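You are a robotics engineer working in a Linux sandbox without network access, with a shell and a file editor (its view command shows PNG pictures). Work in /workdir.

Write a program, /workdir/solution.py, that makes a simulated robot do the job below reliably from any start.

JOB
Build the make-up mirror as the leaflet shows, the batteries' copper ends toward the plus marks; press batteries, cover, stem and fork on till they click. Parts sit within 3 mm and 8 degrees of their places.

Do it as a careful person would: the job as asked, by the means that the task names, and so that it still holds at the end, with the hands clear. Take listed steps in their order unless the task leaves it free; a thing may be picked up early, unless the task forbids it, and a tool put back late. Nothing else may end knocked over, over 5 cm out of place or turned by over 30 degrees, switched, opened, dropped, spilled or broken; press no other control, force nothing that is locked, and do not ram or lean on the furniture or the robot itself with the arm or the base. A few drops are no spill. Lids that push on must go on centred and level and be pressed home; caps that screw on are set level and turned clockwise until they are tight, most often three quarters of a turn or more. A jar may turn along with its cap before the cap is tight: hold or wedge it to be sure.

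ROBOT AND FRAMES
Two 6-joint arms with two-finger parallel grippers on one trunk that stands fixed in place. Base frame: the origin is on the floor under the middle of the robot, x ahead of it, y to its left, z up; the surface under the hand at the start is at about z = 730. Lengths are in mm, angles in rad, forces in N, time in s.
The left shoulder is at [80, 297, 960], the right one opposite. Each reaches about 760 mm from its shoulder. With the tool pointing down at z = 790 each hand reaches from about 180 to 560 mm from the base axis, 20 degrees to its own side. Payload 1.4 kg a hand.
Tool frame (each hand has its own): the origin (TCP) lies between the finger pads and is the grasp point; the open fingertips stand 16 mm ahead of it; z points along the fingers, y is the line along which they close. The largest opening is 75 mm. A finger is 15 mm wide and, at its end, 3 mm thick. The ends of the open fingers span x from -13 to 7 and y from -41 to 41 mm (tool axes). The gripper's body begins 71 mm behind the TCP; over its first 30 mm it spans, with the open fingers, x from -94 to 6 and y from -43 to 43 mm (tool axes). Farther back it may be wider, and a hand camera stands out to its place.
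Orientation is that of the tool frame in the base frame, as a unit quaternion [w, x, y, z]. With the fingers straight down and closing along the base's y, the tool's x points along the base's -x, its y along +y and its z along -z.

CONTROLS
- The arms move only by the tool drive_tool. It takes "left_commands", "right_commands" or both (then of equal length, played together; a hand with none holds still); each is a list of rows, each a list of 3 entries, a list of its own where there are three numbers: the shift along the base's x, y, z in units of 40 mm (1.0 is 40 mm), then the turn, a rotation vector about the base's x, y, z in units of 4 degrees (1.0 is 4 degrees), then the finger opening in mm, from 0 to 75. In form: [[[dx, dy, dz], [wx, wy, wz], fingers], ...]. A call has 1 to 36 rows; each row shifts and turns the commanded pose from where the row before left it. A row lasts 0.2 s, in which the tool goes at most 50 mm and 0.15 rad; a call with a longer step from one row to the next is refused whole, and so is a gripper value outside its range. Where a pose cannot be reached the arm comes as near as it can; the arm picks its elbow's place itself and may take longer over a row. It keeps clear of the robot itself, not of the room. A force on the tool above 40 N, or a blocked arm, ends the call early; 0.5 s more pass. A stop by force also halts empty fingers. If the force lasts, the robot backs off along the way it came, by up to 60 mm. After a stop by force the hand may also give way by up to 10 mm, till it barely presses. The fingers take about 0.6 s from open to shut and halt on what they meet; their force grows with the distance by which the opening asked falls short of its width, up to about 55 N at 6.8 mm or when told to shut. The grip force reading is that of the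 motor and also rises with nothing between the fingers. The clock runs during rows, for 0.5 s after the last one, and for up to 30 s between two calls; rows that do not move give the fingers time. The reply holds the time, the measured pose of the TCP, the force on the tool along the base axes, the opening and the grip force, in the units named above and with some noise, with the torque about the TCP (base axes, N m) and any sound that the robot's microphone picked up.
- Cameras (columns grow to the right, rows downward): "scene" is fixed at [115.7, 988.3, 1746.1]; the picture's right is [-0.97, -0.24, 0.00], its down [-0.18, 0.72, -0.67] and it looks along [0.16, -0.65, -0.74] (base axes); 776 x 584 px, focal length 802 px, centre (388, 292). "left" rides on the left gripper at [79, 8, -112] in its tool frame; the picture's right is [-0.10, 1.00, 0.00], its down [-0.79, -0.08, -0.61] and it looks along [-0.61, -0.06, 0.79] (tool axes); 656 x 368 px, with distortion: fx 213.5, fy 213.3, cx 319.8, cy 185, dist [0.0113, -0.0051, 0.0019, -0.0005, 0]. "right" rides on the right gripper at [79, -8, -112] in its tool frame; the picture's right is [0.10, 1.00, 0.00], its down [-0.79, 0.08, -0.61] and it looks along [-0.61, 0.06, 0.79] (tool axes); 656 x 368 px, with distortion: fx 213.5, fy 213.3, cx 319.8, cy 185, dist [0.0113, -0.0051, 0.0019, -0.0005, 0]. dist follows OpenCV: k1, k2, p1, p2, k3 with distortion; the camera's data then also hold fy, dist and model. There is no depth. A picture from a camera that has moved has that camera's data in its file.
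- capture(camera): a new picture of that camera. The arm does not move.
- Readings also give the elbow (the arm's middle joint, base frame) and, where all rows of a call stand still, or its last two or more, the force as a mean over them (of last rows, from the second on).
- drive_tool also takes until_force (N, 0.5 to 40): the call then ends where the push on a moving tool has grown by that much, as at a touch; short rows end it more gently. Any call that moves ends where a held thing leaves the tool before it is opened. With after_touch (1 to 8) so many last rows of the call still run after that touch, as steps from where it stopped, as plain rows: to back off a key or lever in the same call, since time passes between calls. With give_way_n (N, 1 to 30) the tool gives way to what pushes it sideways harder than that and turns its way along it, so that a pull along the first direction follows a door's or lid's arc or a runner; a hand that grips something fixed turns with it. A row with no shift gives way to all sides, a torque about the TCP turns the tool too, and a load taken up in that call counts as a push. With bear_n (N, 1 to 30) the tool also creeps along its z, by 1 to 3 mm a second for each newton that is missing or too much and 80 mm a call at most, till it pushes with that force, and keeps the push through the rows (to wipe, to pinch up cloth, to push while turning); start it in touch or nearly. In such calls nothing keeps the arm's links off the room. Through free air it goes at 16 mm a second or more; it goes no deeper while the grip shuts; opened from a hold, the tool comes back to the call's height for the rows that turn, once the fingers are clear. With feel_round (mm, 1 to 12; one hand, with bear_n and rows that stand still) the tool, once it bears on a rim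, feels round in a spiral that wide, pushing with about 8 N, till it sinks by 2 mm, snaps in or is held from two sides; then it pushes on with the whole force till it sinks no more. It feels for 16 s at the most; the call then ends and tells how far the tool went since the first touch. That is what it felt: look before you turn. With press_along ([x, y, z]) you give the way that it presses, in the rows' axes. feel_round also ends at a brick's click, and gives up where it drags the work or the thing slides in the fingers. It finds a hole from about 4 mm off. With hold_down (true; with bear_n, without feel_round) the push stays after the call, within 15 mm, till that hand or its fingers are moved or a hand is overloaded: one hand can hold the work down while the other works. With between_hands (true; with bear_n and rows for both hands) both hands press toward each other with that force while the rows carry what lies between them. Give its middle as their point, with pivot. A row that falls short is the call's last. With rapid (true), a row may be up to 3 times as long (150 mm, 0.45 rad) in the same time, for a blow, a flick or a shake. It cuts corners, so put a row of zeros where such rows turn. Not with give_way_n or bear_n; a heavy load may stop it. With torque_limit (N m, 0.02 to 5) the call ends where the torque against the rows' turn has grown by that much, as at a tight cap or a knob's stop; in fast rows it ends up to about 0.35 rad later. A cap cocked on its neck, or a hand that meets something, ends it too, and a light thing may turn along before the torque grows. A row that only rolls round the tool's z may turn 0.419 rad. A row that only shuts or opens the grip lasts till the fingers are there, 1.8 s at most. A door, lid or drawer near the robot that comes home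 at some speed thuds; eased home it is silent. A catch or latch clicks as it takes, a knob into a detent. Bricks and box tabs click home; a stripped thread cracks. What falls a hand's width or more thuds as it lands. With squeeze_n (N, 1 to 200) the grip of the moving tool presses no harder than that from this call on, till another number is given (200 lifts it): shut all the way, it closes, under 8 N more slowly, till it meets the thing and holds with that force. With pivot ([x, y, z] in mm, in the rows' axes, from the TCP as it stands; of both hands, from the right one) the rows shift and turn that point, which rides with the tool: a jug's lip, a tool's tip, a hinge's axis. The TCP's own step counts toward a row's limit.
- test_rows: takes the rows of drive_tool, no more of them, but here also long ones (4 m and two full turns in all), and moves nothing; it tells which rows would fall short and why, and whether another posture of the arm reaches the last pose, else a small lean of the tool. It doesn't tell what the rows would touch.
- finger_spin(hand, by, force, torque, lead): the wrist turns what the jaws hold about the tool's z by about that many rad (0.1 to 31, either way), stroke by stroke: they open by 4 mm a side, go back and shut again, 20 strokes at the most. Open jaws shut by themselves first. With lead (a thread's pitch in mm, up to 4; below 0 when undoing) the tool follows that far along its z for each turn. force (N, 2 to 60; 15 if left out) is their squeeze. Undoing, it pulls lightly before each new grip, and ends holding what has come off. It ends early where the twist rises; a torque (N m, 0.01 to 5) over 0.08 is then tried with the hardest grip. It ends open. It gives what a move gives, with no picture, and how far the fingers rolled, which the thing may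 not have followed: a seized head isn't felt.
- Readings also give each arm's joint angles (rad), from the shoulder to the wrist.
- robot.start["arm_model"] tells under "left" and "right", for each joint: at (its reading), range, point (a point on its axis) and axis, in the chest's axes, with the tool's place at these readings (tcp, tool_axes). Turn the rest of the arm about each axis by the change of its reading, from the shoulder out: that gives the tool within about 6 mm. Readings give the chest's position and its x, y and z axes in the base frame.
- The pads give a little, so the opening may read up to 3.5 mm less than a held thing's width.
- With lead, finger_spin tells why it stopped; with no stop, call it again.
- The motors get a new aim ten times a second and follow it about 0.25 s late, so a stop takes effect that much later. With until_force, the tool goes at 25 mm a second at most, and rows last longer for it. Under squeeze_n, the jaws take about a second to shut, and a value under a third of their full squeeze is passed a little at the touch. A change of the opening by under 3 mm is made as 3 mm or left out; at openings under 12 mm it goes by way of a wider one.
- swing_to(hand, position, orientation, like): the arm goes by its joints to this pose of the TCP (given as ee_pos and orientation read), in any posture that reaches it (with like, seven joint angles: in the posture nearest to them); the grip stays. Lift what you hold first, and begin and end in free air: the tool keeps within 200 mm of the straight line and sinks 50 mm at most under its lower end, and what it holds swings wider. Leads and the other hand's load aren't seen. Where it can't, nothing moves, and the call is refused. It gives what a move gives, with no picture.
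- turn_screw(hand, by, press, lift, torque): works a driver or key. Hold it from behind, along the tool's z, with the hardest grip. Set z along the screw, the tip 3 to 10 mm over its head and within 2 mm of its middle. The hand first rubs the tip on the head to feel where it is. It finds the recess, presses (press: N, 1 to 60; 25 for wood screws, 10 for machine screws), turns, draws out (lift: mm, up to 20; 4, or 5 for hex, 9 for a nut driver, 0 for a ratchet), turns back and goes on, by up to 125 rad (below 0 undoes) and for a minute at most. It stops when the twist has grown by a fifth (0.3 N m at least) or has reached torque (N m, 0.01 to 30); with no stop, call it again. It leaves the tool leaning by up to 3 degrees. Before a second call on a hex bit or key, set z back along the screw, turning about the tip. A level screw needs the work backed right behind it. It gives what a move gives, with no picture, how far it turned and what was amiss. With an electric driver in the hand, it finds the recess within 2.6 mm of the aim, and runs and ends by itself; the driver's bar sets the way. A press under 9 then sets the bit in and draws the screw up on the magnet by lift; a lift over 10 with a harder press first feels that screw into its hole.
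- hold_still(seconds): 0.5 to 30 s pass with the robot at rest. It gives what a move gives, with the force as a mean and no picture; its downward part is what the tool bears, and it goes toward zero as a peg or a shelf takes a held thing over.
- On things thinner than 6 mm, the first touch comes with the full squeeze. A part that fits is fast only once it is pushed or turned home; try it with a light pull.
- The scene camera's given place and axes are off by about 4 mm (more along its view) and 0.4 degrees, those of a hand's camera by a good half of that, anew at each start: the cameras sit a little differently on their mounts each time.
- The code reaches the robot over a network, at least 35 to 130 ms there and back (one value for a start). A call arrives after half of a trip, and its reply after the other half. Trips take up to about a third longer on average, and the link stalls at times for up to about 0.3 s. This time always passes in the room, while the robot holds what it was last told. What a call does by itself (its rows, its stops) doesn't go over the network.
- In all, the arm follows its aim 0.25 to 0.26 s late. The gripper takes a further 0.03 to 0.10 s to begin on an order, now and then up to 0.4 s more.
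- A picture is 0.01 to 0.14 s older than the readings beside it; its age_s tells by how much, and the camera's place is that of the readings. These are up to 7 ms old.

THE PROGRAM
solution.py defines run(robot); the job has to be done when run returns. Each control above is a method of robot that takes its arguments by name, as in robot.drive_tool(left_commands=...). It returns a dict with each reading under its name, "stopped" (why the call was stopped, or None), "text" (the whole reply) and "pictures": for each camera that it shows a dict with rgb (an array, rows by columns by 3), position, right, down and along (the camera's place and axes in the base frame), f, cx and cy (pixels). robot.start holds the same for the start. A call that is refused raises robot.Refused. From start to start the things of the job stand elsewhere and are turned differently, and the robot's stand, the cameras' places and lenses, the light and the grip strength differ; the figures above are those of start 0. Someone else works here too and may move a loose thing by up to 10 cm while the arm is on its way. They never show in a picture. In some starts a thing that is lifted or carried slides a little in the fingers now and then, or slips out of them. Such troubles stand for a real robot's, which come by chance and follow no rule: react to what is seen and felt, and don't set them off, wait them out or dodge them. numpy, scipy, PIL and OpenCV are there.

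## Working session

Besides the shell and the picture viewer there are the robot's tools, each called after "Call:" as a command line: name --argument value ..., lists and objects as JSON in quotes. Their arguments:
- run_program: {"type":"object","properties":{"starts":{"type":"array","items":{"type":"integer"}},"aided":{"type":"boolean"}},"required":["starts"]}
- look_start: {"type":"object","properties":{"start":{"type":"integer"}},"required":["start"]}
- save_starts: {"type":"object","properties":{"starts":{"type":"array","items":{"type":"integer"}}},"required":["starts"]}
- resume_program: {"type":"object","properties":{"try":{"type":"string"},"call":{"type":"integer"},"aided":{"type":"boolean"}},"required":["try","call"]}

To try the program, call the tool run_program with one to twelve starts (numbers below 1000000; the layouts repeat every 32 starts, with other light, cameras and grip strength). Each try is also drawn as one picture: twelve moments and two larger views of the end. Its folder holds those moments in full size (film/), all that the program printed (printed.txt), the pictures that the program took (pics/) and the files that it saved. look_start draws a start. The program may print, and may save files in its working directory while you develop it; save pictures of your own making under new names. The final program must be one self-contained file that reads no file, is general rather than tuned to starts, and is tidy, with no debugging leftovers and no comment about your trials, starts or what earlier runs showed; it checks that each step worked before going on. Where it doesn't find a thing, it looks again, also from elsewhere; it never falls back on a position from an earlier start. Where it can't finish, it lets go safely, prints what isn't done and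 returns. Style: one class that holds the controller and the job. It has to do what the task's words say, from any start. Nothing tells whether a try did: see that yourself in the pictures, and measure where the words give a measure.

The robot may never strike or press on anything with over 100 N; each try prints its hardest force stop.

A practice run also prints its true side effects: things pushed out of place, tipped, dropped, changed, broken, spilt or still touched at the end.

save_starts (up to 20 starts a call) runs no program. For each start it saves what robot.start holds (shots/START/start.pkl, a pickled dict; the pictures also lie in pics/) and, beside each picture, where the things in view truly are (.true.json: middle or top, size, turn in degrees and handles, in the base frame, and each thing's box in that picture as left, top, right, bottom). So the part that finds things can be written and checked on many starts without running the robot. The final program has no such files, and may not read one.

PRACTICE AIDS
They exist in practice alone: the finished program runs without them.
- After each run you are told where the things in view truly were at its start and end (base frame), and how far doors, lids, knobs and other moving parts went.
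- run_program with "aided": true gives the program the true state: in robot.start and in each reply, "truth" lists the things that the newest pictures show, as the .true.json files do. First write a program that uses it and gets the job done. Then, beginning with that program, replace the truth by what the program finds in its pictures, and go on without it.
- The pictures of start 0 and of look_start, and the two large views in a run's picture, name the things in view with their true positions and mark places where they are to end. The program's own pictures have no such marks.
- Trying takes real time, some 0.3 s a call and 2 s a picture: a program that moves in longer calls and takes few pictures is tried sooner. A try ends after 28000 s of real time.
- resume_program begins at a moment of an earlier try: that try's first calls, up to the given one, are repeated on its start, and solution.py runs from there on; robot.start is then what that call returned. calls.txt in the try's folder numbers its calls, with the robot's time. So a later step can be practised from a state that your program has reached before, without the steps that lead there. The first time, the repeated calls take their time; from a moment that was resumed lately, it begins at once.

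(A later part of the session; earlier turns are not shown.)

```bash
cd /workdir && ls && wc -l src/*.py && cat build.sh ed && cat dev.py
```

```text
__pycache__
build.sh
cache
ck.py
dev.py
dv.py
ed
ex1.py
ld.py
main.py
mont.py
mv.py
near.py
o1.txt
o2.txt
old
pics
px.pkl
resume.txt
runs
s_job.py
shots
solution.py
src
start0
sv.py
t1.py
t10.py
t11.py
t12.py
t13.py
t2.py
t20.py
t21.py
t22.py
t3.py
t30.py
t31.py
t32.py
t33.py
t4.py
t40.py
t41.py
t42.py
t43.py
t44.py
t45.py
t46.py
t47.py
t48.py
t49.py
t5.py
t6.py
t7.py
t8.py
t9.py
tab.py
top.py
tr.py
truth.pkl
v
zoom.py
   188 src/a_geo.py
   263 src/b_shapes.py
   362 src/c_vision.py
   365 src/d_motion.py
   215 src/e_look.py
   149 src/f_plan.py
   240 src/g_hand.py
    64 src/h_job.py
  1846 total
#!/bin/sh
cd /workdir; cat src/[a-z]_*.py > main.py
#!/usr/bin/env python
"""stdin: '@@ file', then '<<<<' old '====' new '>>>>' or '[[[[ from ... upto' new ']]]]' (upto END = to the end)"""
import sys,re,os
out={}
for m in re.finditer(r'^@@ (\S+)$|^<<<<\n(.*?)\n====\n(.*?)\n?>>>>$|^\[\[\[\[ ([^\n]*?) \.\.\. ([^\n]*)\n(.*?)^\]\]\]\]$',sys.stdin.read(),re.S|re.M):
    if m[1]: p='/workdir/src/'+m[1]+'.py' if '.' not in m[1] else '/workdir/'+m[1];out.setdefault(p,open(p).read());continue
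    s=out[p];a=m[2] or m[4]
    if s.count(a)!=1: print('SKIPPED',s.count(a),a[:80]);continue
    if m[2]: out[p]=s.replace(a,m[3])
    else:
        i=s.rfind('\n',0,s.index(a))+1;j=len(s) if m[5]=='END' else s.rfind('\n',0,s.index(m[5],s.index(a)+1))+1;out[p]=s[:i]+m[6]+s[j:]
for p,s in out.items(): open(p,'w').write(s)
os.system('/workdir/build.sh')
"""development wrapper: records pictures and replies"""
from main import *
import main
import pickle,time,copy,traceback,sys,os,glob
np.set_printoptions(suppress=True,precision=1,linewidth=170)
class Rec:
    def __init__(s,r,n=0): s.r=r;s.start=r.start;s.Refused=r.Refused;s.n=n;s.calls=[]
    def __getattr__(s,name):
        def f(**k):
            x=getattr(s.r,name)(**k);s.n+=1;s.last=x
            extra=[l[:150] for l in x['text'].split('\n') if not l.startswith(KNOWN) and 'heard: snap'!=l] if name!='capture' else []
            if extra or x['stopped']: print('  ',s.n,'TEXT',extra,file=open('log.txt','a'))
            s.calls.append((s.n,name,k,{a:b for a,b in x.items() if a!='pictures'}));return x
        return f
LIMIT=1700;BRIEF=[]
KNOWN=('time_s','left_','right_','chest','left joints','right joints')
class Dev(MirrorBuilder):
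    def __init__(s,robot,resume=None):
        s.log=[];s.moves=[];s.t0=time.time()
        if resume:
            d=pickle.load(open(resume,'rb'));n=d.pop('n');vars(s).update(d);s.robot=Rec(robot,n)
            s.grips={k:grips(k) for k in ALIKE}
        else: super().__init__(Rec(robot))
    def memory(s): return {k:v for k,v in vars(s).items() if k not in('robot','log','moves','grips','t0','survey','take_stock')}
    def checkpoint(s,label,quiet=False):
        pickle.dump(dict(s.memory(),n=s.robot.n,reply={k:x for k,x in s.reply.items() if k!='pictures'}),open('ck_%d.pkl'%s.robot.n,'wb'))
        if not quiet: print('#',s.robot.n,label,'t=%.0f'%s.reply['time_s'])
    def say(s,*a):
        print(' ',s.robot.n,*a,file=open('log.txt','a'))
        if a[0]=='TROUBLE': BRIEF.append('[%d %s]'%(s.robot.n,str(a[1])[4:]))
        elif a[0]=='peck': BRIEF.append('+' if a[1] else '-')
        elif a[0]=='press': BRIEF.append('P' if a[1] else 'p')
        elif a[0]=='plan' and a[-1]=='spot' and a[5] is False: BRIEF.append('~')
        elif a[1:2]==('DONE',): BRIEF.append(a[0][:4]+' ')
    def off(s,name): return s.offset(name)/spread(1,1)
    def advance(s,name):
        s.checkpoint(name,True)
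        try: return super().advance(name)
        except Failure as e: s.say('TROUBLE',e);raise
    def install(s,name):
        if name in s.done: return
        super().install(name);s.say(name,'DONE',s.off(name) if name in('dish','mirror') else '','t=%.0f'%s.reply['time_s'])
    def plan_move(s,name):
        m=super().plan_move(name);tl=lambda T:np.arccos(min(1,-T[2,2]))/DEG
        if np.isfinite(m.cost) and (m.tool is not None or not m.seated): s.say('plan',name[:6],m.hand[0],'w%d'%m.hold['width'],'tilt',m.tool is not None and int(tl(m.tool)),int(tl(m.goal@m.hold['pose'])),'cost %.1f'%m.cost,'seat' if m.seated else 'spot')
        return m
    def peck(s,name,aside):
        s.trace=[]
        try: r=super().peck(name,aside)
        finally: t=s.trace;s.trace=None
        s.say('peck',r,*t[1:None if r else -1]);return r
    def note(s,h,tag):
        if getattr(s,'trace',None) is not None: s.trace.append(tag+'(%.1f %.1f %.1f)'%tuple(s.off(s.held(h))[:3]))
    def glide(s,h,*a,**k): super().glide(h,*a,**k);s.note(h,'')
    def trim(s,h,*a):
        n=s.robot.n;super().trim(h,*a);s.note(h,'t%d'%(s.robot.n-n))
    def jiggle(s,name,f): super().jiggle(name,f);s.note(s.things[name].anchor,'j')
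    def press(s,h,point,most):
        s.forces=[];s.pt=point,carry(inverse(s.tool(h)),point[None]);super().press(h,point,most)
        if most: s.say('press',s.heard_click,len(s.forces)-1,*s.forces[-2:-1])
        del s.forces
    def send(s,h,*a,**k):
        if time.time()-s.t0>LIMIT: raise KeyError('dev time limit')
        r=super().send(h,*a,**k)
        if hasattr(s,'forces'): s.forces.append('%dN'%s.reply[h+'_contact_force'][2]+str(carry(s.tool(h),s.pt[1])[0]-s.pt[0]))
        return r
    def learn(s,v,name):
        T=s.where(name);r=super().learn(v,name)
        if r and v.scores[name][2]: s.say('upset',name,untwist(inverse(T)@s.where(name))/spread(1,1),'%.2f'%v.scores[name][0])
        return r
    def spot(s,views,name,*a):
        r=super().spot(views,name,*a)
        if a or not r: s.say('spot',name,r,r and middle_of(s.things[name].kind,s.where(name)))
        return r
    def second_eye(s,name):
        r=super().second_eye(name)
        if not r: s.say('no second eye')
        return r
    def snap(s,h):
        v=super().snap(h);s.log.append(v);v.picture=s.robot.last['pictures'][h];v.truth=s.robot.last.get('truth');v.reply={k:x for k,x in s.reply.items() if k!='pictures'};v.call=s.robot.n
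        v.before=(s.state.copy(),s.doubt.copy(),copy.deepcopy(s.things));return v
    def absorb(s,v,*names):
        super().absorb(v,*names);v.names=names;v.after={n:(t.kind,s.where(n)) for n,t in s.things.items()};v.cam=v.camera.copy();v.scr=[(n,T,g) for n,_,T,g in v.screens]
    def follow(s,h,path,*a,**k):
        super().follow(h,path,*a,**k);s.moves.append((s.robot.n,h,path,s.posture(h),s.trail[h].copy(),k.get('free',False),s.tool(h)[:3,3]-s.tool(h,path[-1])[:3,3]))
    def dump(s):
        views=[{k:x for k,x in vars(v).items() if k not in('image','maps','screens')} for v in s.log]
        for v in views: v['picture']=dict(v['picture'],rgb=cv2.imencode('.jpg',np.asarray(v['picture']['rgb'],np.uint8),[cv2.IMWRITE_JPEG_QUALITY,99,cv2.IMWRITE_JPEG_SAMPLING_FACTOR,0x111111])[1].tobytes())
        pickle.dump(dict(views=views,memory=s.memory(),calls=s.robot.calls,moves=s.moves,start={k:v for k,v in s.robot.start.items() if k!='pictures'}),open('data.pkl','wb'))
        print(''.join(BRIEF),'real %.0f cpu %.0f'%(time.time()-s.t0,time.process_time()))
def start(robot):
    """a fresh builder, or that of the checkpoint which fits the moment resumed"""
    if robot.start.get('time_s',9)<1: return Dev(robot)
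    return Dev(robot,open('/workdir/resume.txt').read().strip())
def sc(v): return ' '.join('%s %.2f/%d'%(k[:5],a,b) for k,(a,b,*_) in v.scores.items())

def job(robot):
    s=start(robot)
    try:
        if 'board' in s.things: s.survey=lambda:None;s.take_stock=lambda v:None
        s.build()
    except Exception: print('CRASH',repr(sys.exc_info()[1]),[(f.name,f.lineno) for f in traceback.extract_tb(sys.exc_info()[2]) if 'main' in f.filename][-5:])
    s.dump()
```

```bash
cd /workdir && cat src/a_geo.py src/b_shapes.py
```

```text
"""Builds the make-up mirror with two arms, guided by the cameras on the hands.

Lengths are in mm and angles in rad. A pose is a 4 x 4 matrix; most helpers also take stacks of them.
"""
from contextlib import suppress
from itertools import islice
from types import SimpleNamespace as Record

import cv2
import numpy as np
from scipy.spatial.transform import Rotation

PI = np.pi
DEG = PI / 180
HANDS = ('left', 'right')
TABLE = 730.0
BOARD = 740.0
TABLE_EDGE = -204.0  # along the board's y
MAP = 950  # how far maps of the room extend


# ---------------------------------------------------------------- poses

def unit(v):
    return v / np.maximum(norm(v)[..., None], 1e-9)


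def norm(v):
    return np.sqrt(np.sum(np.square(v), axis=-1))


def pose(R, p):
    R, p = np.asarray(R, float), np.asarray(p, float)
    T = np.zeros(np.broadcast_shapes(R.shape[:-2], p.shape[:-1]) + (4, 4))
    T[..., :3, :3], T[..., :3, 3], T[..., 3, 3] = R, p, 1
    return T


def inverse(T):
    R = np.swapaxes(T[..., :3, :3], -1, -2)
    return pose(R, -(R @ T[..., :3, 3:])[..., 0])


def shift(x=0.0, y=0.0, z=0.0):
    return pose(np.eye(3), np.stack(np.broadcast_arrays(x, y, z), -1))


def turn(axis, angle):
    """A turn about the x (0), y (1) or z (2) axis."""
    T = shift(np.zeros(np.shape(angle)))
    i, j = (axis + 1) % 3, (axis + 2) % 3
    T[..., i, i] = T[..., j, j] = np.cos(angle)
    T[..., j, i] = np.sin(angle)
    T[..., i, j] = -np.sin(angle)
    return T


def twist(d):
    """The pose for [shift, rotation vector]."""
    d = np.asarray(d, float)
    R = Rotation.from_rotvec(d[..., 3:].reshape(-1, 3)).as_matrix()
    return pose(R.reshape(d.shape[:-1] + (3, 3)), d[..., :3])


def untwist(T):
    w = Rotation.from_matrix(T[..., :3, :3].reshape(-1, 3, 3)).as_rotvec()
    return np.concatenate([T[..., :3, 3], w.reshape(T.shape[:-2] + (3,))], -1)


def carry(T, points):
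    """Points (n x 3) moved by a pose or by each of a stack of poses."""
    return points @ np.swapaxes(T[..., :3, :3], -1, -2) + T[..., None, :3, 3]


def grid(*axes):
    """All combinations of the given values, one flat array for each axis."""
    return [a.ravel() for a in np.meshgrid(*axes, indexing='ij')]


def steps(first, last, step):
    return np.arange(first, last + step / 2, step)


# ---------------------------------------------------------------- arms
# Joints: swing, shoulder, elbow, wrist pitch, wrist yaw, wrist roll; the same for both arms.

SHOULDER = {'left': (60.0, 300.0, 960.0), 'right': (60.0, -300.0, 960.0)}
LOWEST = np.array([-2.4, -1.2, 0.52, -1.44, -1.33, -1.96])
HIGHEST = np.array([2.4, 1.9, 2.85, 1.44, 1.33, 1.96])
SLACK = np.array([0.1, 0.1, 0.1, 0.08, 0.15, 0.09])
STIFFNESS = np.array([80e3, 80e3, 80e3, 10e3, 10e3, 10e3])
FRICTION = np.array([0.32, 0.29, 0.2, 0.52, 0.6, 0.62]) * DEG
LOAD_FRICTION = np.array([0, 0.097, 0.095, 0.27, 0.6, 0]) * DEG / 1000
GIVE = np.array([0.5, 0.06, 0.02, 0.015, 0.065, 0.04])
SAG = np.array([0, 0.03, 0.01, 0.29, 0.42, 0]) * DEG / 1000
WEIGHTS = ((1, (0, 0, 132), 14.4), (2, (120, 0, 55), 9.6), (3, (20, 0, -60), 4.6), (4, (0, 0, -30), 3.9), (6, (-40, 0, -85), 7.8))
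HIGH = np.array([0, -0.2, 1.75, 1.2, 0, 0])
JOINT_AXES = (2, 1, 1, 1, 0, 2)
TOOL = shift(-44, 0, -166.3) @ turn(1, PI)


def other_hand(hand):
    return HANDS[hand == 'left']


def joints_from_reading(hand, angles):
    a = np.array(angles, float)[[0, 1, 3, 4, 5, 6]]
    side = 1 if hand == 'left' else -1
    return np.array([-side * a[0], a[1], a[2], a[3], side * (a[4] - PI / 2), side * a[5]])


def links(hand, q):
    """The frames of the six links and of the tool."""
    offsets = (SHOULDER[hand], (20, 0, 0), (0, 0, 264), (245, 0, 60), (0, 0, -74), (0, 0, 0))
    zeros = (0, 0, PI / 2, PI / 2, 0, 0)
    frames, T = [], np.eye(4)
    for k in range(6):
        T = T @ shift(*offsets[k]) @ turn(JOINT_AXES[k], q[..., k] - zeros[k])
        frames.append(T)
    return frames + [T @ TOOL]


def forward(hand, q):
    return links(hand, q)[-1]


def backward(hand, T):
    """The joint angles for a tool pose; a pose beyond reach gives an elbow angle out of range."""
    W = T @ inverse(TOOL)
    x, y, z = np.moveaxis(W[..., :3, 3] - SHOULDER[hand], -1, 0)
    swing = np.arctan2(y, x)
    Q = turn(2, -swing) @ W
    pitch = np.arctan2(Q[..., 0, 2], Q[..., 2, 2])
    out, up = np.hypot(x, y) - 20 + 74 * np.sin(pitch), z + 74 * np.cos(pitch)
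    upper, fore, crook = 264, np.hypot(245, 60), np.arctan2(60, 245)
    bend = np.arccos(np.clip((out ** 2 + up ** 2 - upper ** 2 - fore ** 2) / (2 * upper * fore), -1, 1))
    lean = np.arctan2(out, up) - np.arctan2(fore * np.sin(bend), upper + fore * np.cos(bend))
    return np.stack([swing, lean, bend + crook, pitch - lean - bend - crook + PI,
                     -np.arcsin(np.clip(Q[..., 1, 2], -1, 1)), np.arctan2(Q[..., 1, 0], Q[..., 1, 1])], -1)


def leeway(q):
    """How far the nearest joint is from its limit; negative beyond it."""
    return np.minimum(q - LOWEST, HIGHEST - q).min(-1)


def jacobian(hand, q, point):
    """How a point that rides with the tool shifts and turns with each joint (6 x 6)."""
    frames = links(hand, q)
    axes = np.array([frames[k][:3, JOINT_AXES[k]] for k in range(6)])
    return np.vstack([np.cross(axes, point - np.array([f[:3, 3] for f in frames[:6]])).T, axes.T])


def burden(hand, q):
    """The torque of the arm's own weight on each joint."""
    frames = links(hand, q)
    weights = [(k, carry(frames[k], np.array([at]))[0], np.array([0, 0, -load])) for k, at, load in WEIGHTS]
    return np.array([sum(np.cross(at - frames[j][:3, 3], force) @ frames[j][:3, JOINT_AXES[j]] for k, at, force in weights if k >= j)
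                     for j in range(6)])


def hand_balls(hand, gap):
    """Balls [x, y, z, radius] in the tool's frame that stand for the hand; those of the fingers have no radius."""
    z = np.r_[steps(-4, 16, 4), steps(-60, -10, 10)]
    slanted = np.interp(z, [-45, -42, -35, -20, 0, 16], [-94, -75, -55, -34, -14, -3])
    outline = np.vstack([np.c_[7 + 0 * z, z], np.c_[slanted, z], np.c_[(7 + slanted) / 2, z],
                         [[-27, -13], [-41, -25], [-55, -35], [-80, -43], [-94, -45]]])
    thick = np.interp(outline[:, 1], [-50, -40, -20, 0, 16], [26, 21, 12, 5, 2.5])
    balls = [np.c_[outline[:, 0], s * (gap / 2 + t), outline[:, 1], 0 * thick] for s in (-1, 1) for t in (0 * thick, thick)]
    x, y = grid(steps(-86, -2, 14), steps(-35, 35, 14))
    balls.append(np.c_[x, y, 0 * x - 74, 0 * x + 10])
    side = 8 if hand == 'left' else -8
    balls.append([[-44, 0, z, 31] for z in (-100, -125, -150, -175)] + [[-80, 0, -95, 18], [87, side, -121, 18]]
                 + [[x, side * x / 87, -121, 9] for x in (-5, 10, 25, 40, 55, 70)])
    return np.vstack(balls)


ARM_BALLS = {1: np.array([[0, 0, 0, 66]] + [[0, 0, z, 48] for z in (60, 130, 200, 264)], float),
             2: np.array([[35, 0, 55, 52]] + [[x, 0, 60, 42] for x in (90, 130, 170, 210, 245)], float),
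             3: np.array([[0, 0, -35, 38], [0, 0, -74, 38], [45, 0, -74, 35], [70, 0, -74, 38]], float)}


def arm_balls(hand, q, on_tool):
    """Centres and radii of the balls of an arm in the postures q, with those that ride on its tool."""
    frames = links(hand, q)
    groups = [(frames[k], b) for k, b in ARM_BALLS.items()] + [(frames[-1], on_tool)]
    return np.concatenate([carry(T, b[:, :3]) for T, b in groups], -2), np.concatenate([b[:, 3] for _, b in groups])


# ---------------------------------------------------------------- shapes
# A shape is a list of convex solids and a table of short bits of edge. The columns of the table are:
# place, direction, the normals of the two faces that meet there, material, length.

PLAIN, PINK, BLUE, WHITE, BRASS, GREEN, COPPER, STEEL, INK = range(9)


def edge_bits(starts, ends, first, second, material, step):
    rows = [np.zeros((0, 14))]
    for a, b, m, n in zip(starts, ends, first, second):
        length = norm(b - a)
        count = max(1, round(length / step))
        if length > 0.3:
            rows += [np.r_[a + (b - a) * u, (b - a) / length, m, n, material, length / count] for u in (np.arange(count) + 0.5) / count]
    return np.vstack(rows)


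def loft(low, high, material=PLAIN, edges='lhs', step=2.5):
    """The convex solid between two rings of corners; edges names those that show: low, high, sides."""
    next_low, next_high = np.roll(low, -1, 0), np.roll(high, -1, 0)
    sides = unit(np.cross(next_high - low, high - next_low))
    bottom, top = (s * unit(np.cross(a - a[0], b - a[0]).sum(0)) + 0 * sides
                   for s, a, b in ((-1, low, next_low), (1, high, next_high)))
    corners, normals = np.vstack([low, high]), np.vstack([sides, bottom[:1], top[:1]])
    kinds = {'l': (low, next_low, sides, bottom), 'h': (high, next_high, sides, top), 's': (low, high, np.roll(sides, 1, 0), sides)}
    bits = [np.zeros((0, 14))] + [edge_bits(*kinds[k], material, step) for k in edges]
    solid = Record(planes=np.c_[normals, (corners @ normals.T).max(0)], corners=corners, material=material)
    return Record(solids=[solid], bits=np.vstack(bits))


def outline(corners, material=PLAIN, normal=(0, 0, 1), step=2.5):
    """A closed line that shows on a face."""
    normals = np.array(normal, float) + 0 * corners
    return Record(solids=[], bits=edge_bits(corners, np.roll(corners, -1, 0), normals, normals, material, step))


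def circle(radius, z, count=32):
    a = (np.arange(count) + 0.5) * 2 * PI / count
    return np.c_[radius * np.cos(a), radius * np.sin(a), z + 0 * a]


def oblong(x, y, z):
    (x0, x1), (y0, y1) = (sorted(v) if np.ndim(v) else (-v, v) for v in (x, y))
    return np.array([[x0, y0, z], [x1, y0, z], [x1, y1, z], [x0, y1, z]], float)


def box(x, y, z, *look, **more):
    """Each of x, y and z is a range, or the half of one about zero."""
    z0, z1 = z if np.ndim(z) else (-z, z)
    return loft(oblong(x, y, z0), oblong(x, y, z1), *look, **more)


def cone(r0, z0, r1, z1, *look, count=32, **more):
    return loft(circle(r0, z0, count), circle(r1, z1, count), *look, **more)


def placed(T, shape):
    R = T[:3, :3]
    bits = shape.bits.copy()
    bits[:, :12] = (bits[:, :12].reshape(-1, 3) @ R.T).reshape(-1, 12)
    bits[:, :3] += T[:3, 3]
    solids = [Record(planes=np.c_[s.planes[:, :3] @ R.T, s.planes[:, 3] + s.planes[:, :3] @ R.T @ T[:3, 3]],
                     corners=carry(T, s.corners), material=s.material) for s in shape.solids]
    return Record(solids=solids, bits=bits)


def joined(*shapes):
    solids = [s for shape in shapes for s in shape.solids]
    corners = np.vstack([s.corners for s in solids])
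    return Record(solids=solids, bits=np.vstack([s.bits for s in shapes]), planes=np.vstack([s.planes for s in solids]),
                  firsts=np.cumsum([0] + [len(s.planes) for s in solids[:-1]]), corners=corners, low=corners.min(0), high=corners.max(0))


def distance(shape, points):
    """A lower bound of the distance from the shape; negative inside it."""
    return np.maximum.reduceat(points @ shape.planes[:, :3].T - shape.planes[:, 3], shape.firsts, -1).min(-1)


def screened(shape, points, eye, grow):
    """Which of the points the shape, grown by so much, hides from the eye."""
    height = points @ shape.planes[:, :3].T - shape.planes[:, 3] - grow
    rise = (eye - points) @ shape.planes[:, :3].T
    rise[np.abs(rise) < 1e-9] = 1e-9
    crossing = -height / rise
    enter = np.maximum.reduceat(np.where(rise < 0, crossing, 0), shape.firsts, -1)
    leave = np.minimum.reduceat(np.where(rise > 0, crossing, 1), shape.firsts, -1)
    return (np.maximum(enter, 0) < np.minimum(leave, 1)).any(-1)


def peg_shape(x, y, low, high, material=STEEL):
    return [box(x, y, (low, high - 1.5), material, 'hs', 1.5), loft(oblong(x, y, high - 1.5), oblong(x - 1.4, y - 1.4, high), material, 'h', 1.5)]


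def base_shape():
    """x runs from the batteries to the ring for the dish."""
    def rim(z):
        return np.vstack([circle(22, z)[8 * k:8 * k + 8] + (83 * sx, 33 * sy, 0) for k, (sx, sy) in enumerate([(1, 1), (-1, 1), (-1, -1), (1, -1)])])
    pieces = [loft(rim(0.8), rim(21.7), PINK), *peg_shape(6, 6, 22, 37), placed(shift(64), cone(27.7, 22, 27.7, 28, count=16, edges=''))]
    pieces += [placed(shift(64), outline(circle(r, z), PLAIN, circle(out, 0))) for r, out in ((24.8, -1), (27.7, 1)) for z in (22, 28)]
    cross = np.vstack([carry(turn(2, k * PI / 2), np.array([[5, -1.2, 22], [5, 1.2, 22], [1.2, 1.2, 22]])) for k in range(4)])
    for s in (-1, 1):
        pieces += [placed(shift(-42, 37 * s), outline(cross, INK, step=1.5)), placed(shift(-86, 37 * s), outline(oblong(5, 1.2, 22), INK, step=1.5)),
                   box((-64 + 26 * s, -64 + 30 * s), 24, (22, 36))]
        for y in (-13, 13):
            cradle = [box(3, 7.4, (22, 26), PLAIN, 'h')] + [box(3, (7.4 * t, 10.4 * t), (22, 33.5), PLAIN, 'hs') for t in (-1, 1)]
            pieces += [placed(shift(-64 + 17 * s, y), piece) for piece in cradle]
    return joined(*pieces)


def fork_shape():
    pieces = [cone(13, 0, 13, 18.2, BRASS), box(72, 8.2, (18.2, 26), BRASS), SOCKET]
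    for s in (-1, 1):
        pieces.append(box((62 * s, 72 * s), 9, (26, 78), BRASS, 's'))
        pieces += [placed(shift(67 * s, y), piece) for y in (-6.25, 6.25) for piece in peg_shape(5, 2.75, 78, 100, BRASS)]
    return joined(*pieces)


def mirror_shape():
    disc = [cone(55, -7, 55, 7, PINK, count=64)] + [outline(circle(45, 7.3 * s, 64), PLAIN, (0, 0, s)) for s in (-1, 1)]
    pin = []
    for x0, x1, y, material in ((54, 61.5, 6, PINK), (61.5, 71, 3, STEEL)):
        rings = [oblong((x0, x1 - bevel), y - bevel, z) for z, bevel in ((-10, 1.4), (-8.5, 0), (8.5, 0), (10, 1.4))]
        pin += [loft(low, high, material, edges, 1.5) for low, high, edges in zip(rings, rings[1:], ('l', 'lhs', 'h'))]
    return joined(*[placed(turn(0, PI / 2), piece) for piece in disc], *[placed(turn(2, a), piece) for a in (0, PI) for piece in pin])


def finger_shape(gap):
    """Both fingers and the body behind them, in the tool's frame."""
    levels = [oblong((x, 7), (0, t), z) for z, x, t in ((-62, -94, 26), (-42, -75, 22), (-20, -34, 12), (0, -14, 5), (16, -3, 2.5))]
    pieces = [loft(a, b, edges='') for a, b in zip(levels, levels[1:])]
    return joined(*[placed(shift(0, gap / 2), p) for p in pieces], *[placed(np.diag([1, -1, 1, 1]) @ shift(0, gap / 2), p) for p in pieces],
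                  box((-94, 6), 43, (-105, -62), edges=''))


SOCKET = outline(oblong(6.3, 6.3, 0), PLAIN, (0, 0, -1), 1.5)
STEM_ENDS = [*peg_shape(6, 6, 84, 99), SOCKET]
SHAPES = {
    'board': joined(loft(oblong(228, 48, -10), oblong(328.5, 148.3, 0), BLUE, 'h', 5), box(330, 150, (-10, 0), edges='')),
    'fittings': joined(box((-236, -224), (84, 96), (0, 12)), *[box((x - 3, x + 3), (y - 10.5, y + 10.5), (0, 12)) for x in (-232, -198) for y in (-55, -105)]),
    'base': base_shape(),
    'battery': joined(*[placed(turn(1, PI / 2), piece) for piece in (cone(7, -25, 7, 10, GREEN, count=24), cone(7, 10, 7, 24, COPPER, 'hs', count=24))]),
    'cover': joined(box(33.5, 27.5, (0, 23.6), WHITE)),
    'dish': joined(cone(23.3, 0, 23.3, 6, WHITE, 'ls'), cone(23.3, 6, 28.7, 24, WHITE, 'hs'), outline(circle(25.2, 24))),
    'stem': joined(cone(15, 0, 15, 18, BRASS), cone(15, 18, 9, 26, BRASS, 'hs'), cone(9, 26, 9, 78, BRASS, 's'), cone(9, 78, 13, 82, BRASS, 'ls'),
                   cone(13, 82, 13, 84, BRASS), *STEM_ENDS),
    'fork': fork_shape(),
    'mirror': mirror_shape(),
    'rack': joined(*[box((62 * s, 72 * s), 9, (0, 62)) for s in (-1, 1)]),
    'leaflet': joined(loft(oblong(210, (-96, -93), 0), oblong(210, (49, 52), 265), WHITE), box(110, (-90, 96), (0, 3), edges='')),
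    'stand': joined(box((-110, 165), 470, (780, 846), edges=''), box((-70, 30), 50, (846, 1800), edges='')),
    'unknown': joined(box((150, 1200), 900, (700, 860), edges=''), loft(oblong((520, 1200), 900, 730), oblong((670, 1200), 900, 1000), edges='')),
}
STEM_SQUARES = joined(Record(solids=SHAPES['stem'].solids, bits=joined(*STEM_ENDS).bits))
RACK = shift(225, 85)  # on the board
SCREENING = ('base', 'battery', 'cover', 'dish', 'stem', 'fork', 'mirror', 'rack', 'leaflet', 'stand')

# How well a thing's outline has to fit a picture for it to count as seen.
LEAST_SCORE = {'board': 0.3, 'base': 0.28, 'battery': 0.24, 'cover': 0.3, 'dish': 0.28, 'stem': 0.17, 'fork': 0.2, 'mirror': 0.25}

# The ways in which a thing lies on level ground, each with the turn about the vertical after which it looks the same.
RESTS = {
    'base': [(np.eye(4), 360)],
    'battery': [(shift(z=7), 360)],
    'cover': [(np.eye(4), 180)],
    'dish': [(np.eye(4), 10)],
    'stem': [(shift(-45, 0, 15) @ turn(1, PI / 2), 360), (np.eye(4), 90)],
    'fork': [(shift(0, 40, 13) @ turn(0, PI / 2), 360), (np.eye(4), 180)],
    'mirror': [(shift(z=7) @ turn(0, PI / 2), 180)],
}


def middle_of(kind, T):
    return carry(T, SHAPES[kind].bits[:, :3].mean(0, keepdims=True))[..., 0, :]


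def tipped(kind, T):
    """The pose T of a resting part, and after it poses in which the part is tipped up on an edge and falls back to it."""
    lean, way = grid(np.array([9, 18]) * DEG, steps(0, 315, 45) * DEG)
    middle = shift(*middle_of(kind, T))
    poses = middle @ np.vstack([np.eye(4)[None], turn(2, way) @ turn(0, lean) @ turn(2, -way)]) @ inverse(middle) @ T
    lowest = carry(poses, SHAPES[kind].corners)[..., 2].min(1)
    return shift(z=lowest[0] - lowest) @ poses


def surface_balls(kind, T):
    """Points spread over the edges of a part that has the pose T, as balls with no radius."""
    points = SHAPES[kind].bits[:, :3]
    points = points[np.unique(np.floor(points / 9), axis=0, return_index=True)[1]]
    return np.c_[carry(T, points), np.zeros(len(points))]



# ---------------------------------------------------------------- how the parts are held and where they go

PARTS = {'first battery': 'battery', 'second battery': 'battery', 'cover': 'cover', 'dish': 'dish', 'stem': 'stem', 'fork': 'fork', 'mirror': 'mirror'}
DOWN = turn(0, PI)

# The turns that leave a part as good as it was.
ALIKE = {'battery': turn(0, steps(-60, 60, 10) * DEG), 'dish': turn(2, steps(0, 350, 10) * DEG), 'stem': turn(2, steps(0, 270, 90) * DEG),
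         **{kind: turn(2, np.array([0, PI])) for kind in ('cover', 'fork', 'mirror')}}

# For each kind of part: the lift that frees it where it starts; the heights over its seat at which it meets the rim and
# below which the seat has caught it; how much wider than it the fingers open to take it and to let it go; how hard they
# squeeze; its weight; the height in it at which it is pressed, if it clicks; how hard it may be pressed while it is held.
HANDLING = {kind: Record(**dict(zip(('frees', 'rim', 'caught', 'take', 'leave', 'squeeze', 'weight', 'top', 'bears'), values))) for kind, values in {
    'battery': (8, 10, 6.8, 18, 7, 45, 0.25, 7, 33),
    'cover': (8, 14, 9.5, 20, 14, 25, 0.3, 24, 23),
    'dish': (8, 6, 3.3, 18, 14, 15, 0.3, None, 0),
    'stem': (8, 15, 9.5, 24, 16, 200, 1.0, 99, 23),
    'fork': (8, 15, 9.5, 22, 16, 200, 0.9, 26, 0),
    'mirror': (24, 22, 14, 22, 18, 50, 1.4, None, 0)}.items()}
PRESSES = (3, 8, 13, 18, 23, 28, 33)

# By how many degrees the fingers may come at a part aslant: about the tool's x, and about its z.
SLANTS = {'battery': ((0,), steps(-24, 24, 12)), 'cover': (steps(-16, 16, 8), (-8, 0, 8)), 'dish': (steps(-20, 20, 10), (0,)),
          'stem': ((0,), steps(-30, 30, 10)), 'fork': ((-12, 0, 12), steps(-24, 24, 12)), 'mirror': (steps(-12, 12, 6), steps(-12, 12, 6))}
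HOVER = 12.0
BACK = 45.0
DETOUR = 1.5


def pinches(frames, width, tilts, depth, cost=0.0, seats=True):
    """Holds that pinch each frame's origin along its y, so far ahead of the TCP, with the tool tilted from the frame's z."""
    frames = frames.reshape(-1, 4, 4)
    k, tilt, flip = grid(np.arange(len(frames)), tilts, (0, PI))
    holds = np.zeros(len(k), [('pose', float, (4, 4)), ('width', float), ('depth', float), ('cost', float), ('seats', bool)])
    holds['pose'] = frames[k] @ turn(1, tilt * DEG) @ turn(2, flip) @ shift(z=-depth)
    holds['width'], holds['depth'], holds['cost'], holds['seats'] = width, depth, np.broadcast_to(cost, len(frames))[k], seats
    return holds


def grips(kind):
    """The ways to hold a part. Each has the tool's pose in the part's frame; some are only good for moving it about."""
    quarter = turn(2, PI / 2)
    if kind == 'battery':
        along, roll = grid((-4, 0, 4), steps(-30, 30, 10))
        ends, rolls = grid((-20, -14, 0, 14, 20), (-24, -12, 0, 12, 24))
        aside, lean = grid((-4, 0, 4), (-12, 0, 12))
        holds = [pinches(shift(along) @ turn(0, roll * DEG) @ DOWN, 14, steps(-36, 36, 12), 10, 0.05 * np.abs(along)),
                 pinches(shift(ends) @ turn(0, rolls * DEG) @ DOWN, 14, steps(-63, 63, 7), 10, 0.3 + (ends / 20) ** 4, False),
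                 pinches(shift(0, aside) @ quarter @ turn(0, lean * DEG) @ DOWN, 50, steps(-60, 60, 10), 10, 0.5 + 0.2 * np.abs(aside), False)]
    elif kind == 'cover':
        holds = [pinches(shift(z=16) @ T @ DOWN, width, steps(-48, 48, 8), 8, cost) for T, width, cost in ((np.eye(4), 55, 0), (quarter, 67, 2.0))]
    elif kind == 'dish':
        around = turn(2, steps(0, 345, 15) * DEG)
        holds = [pinches(shift(z=22) @ around[:12] @ DOWN, 57, steps(-60, 60, 10), 4),
                 pinches(around @ shift(0, 26, 18) @ turn(0, -0.2) @ DOWN, 3, steps(-60, 60, 15), 10, 1.0, False)]
    elif kind == 'stem':
        height, around = grid((42, 54, 66), steps(0, 350, 10))
        holds = [pinches(shift(z=height) @ turn(2, around * DEG) @ turn(1, PI / 2), 18, steps(-50, 60, 10), 5, 0.5),
                 pinches(shift(z=9) @ turn(2, steps(0, 345, 15) * DEG) @ turn(1, PI / 2), 30, steps(-60, 60, 15), 6, 1.0, False),
                 pinches(shift(z=92) @ np.array([np.eye(4), quarter]) @ DOWN, 12, steps(-30, 30, 10), 10)]
    elif kind == 'fork':
        side, height = grid((-67, 67), (45, 58, 70))
        holds = [pinches(shift(side, 0, height) @ quarter @ DOWN, 10, steps(-140, 140, 10), 7, 0.5 + 0.01 * (height - 45)),
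                 pinches(shift(np.array([-38, 38]), 0, 23) @ turn(0, PI / 2), 8, np.r_[steps(-45, 45, 15), steps(135, 225, 15)], 8, 1.0, False)]
    else:
        around = steps(-70, 70, 10)
        holds = [pinches(turn(1, around * DEG) @ shift(z=49) @ DOWN, 14, steps(-70, 70, 10), 4, (around / 60) ** 2)]
    holds, points = np.concatenate(holds), SHAPES[kind].bits[::3, :3]
    hands = {width: finger_shape(width + 1.5) for width in np.unique(holds['width'])}
    return holds[[kind == 'dish' or distance(hands[h['width']], carry(inverse(h['pose']), points)).min() > 0 for h in holds]]
```

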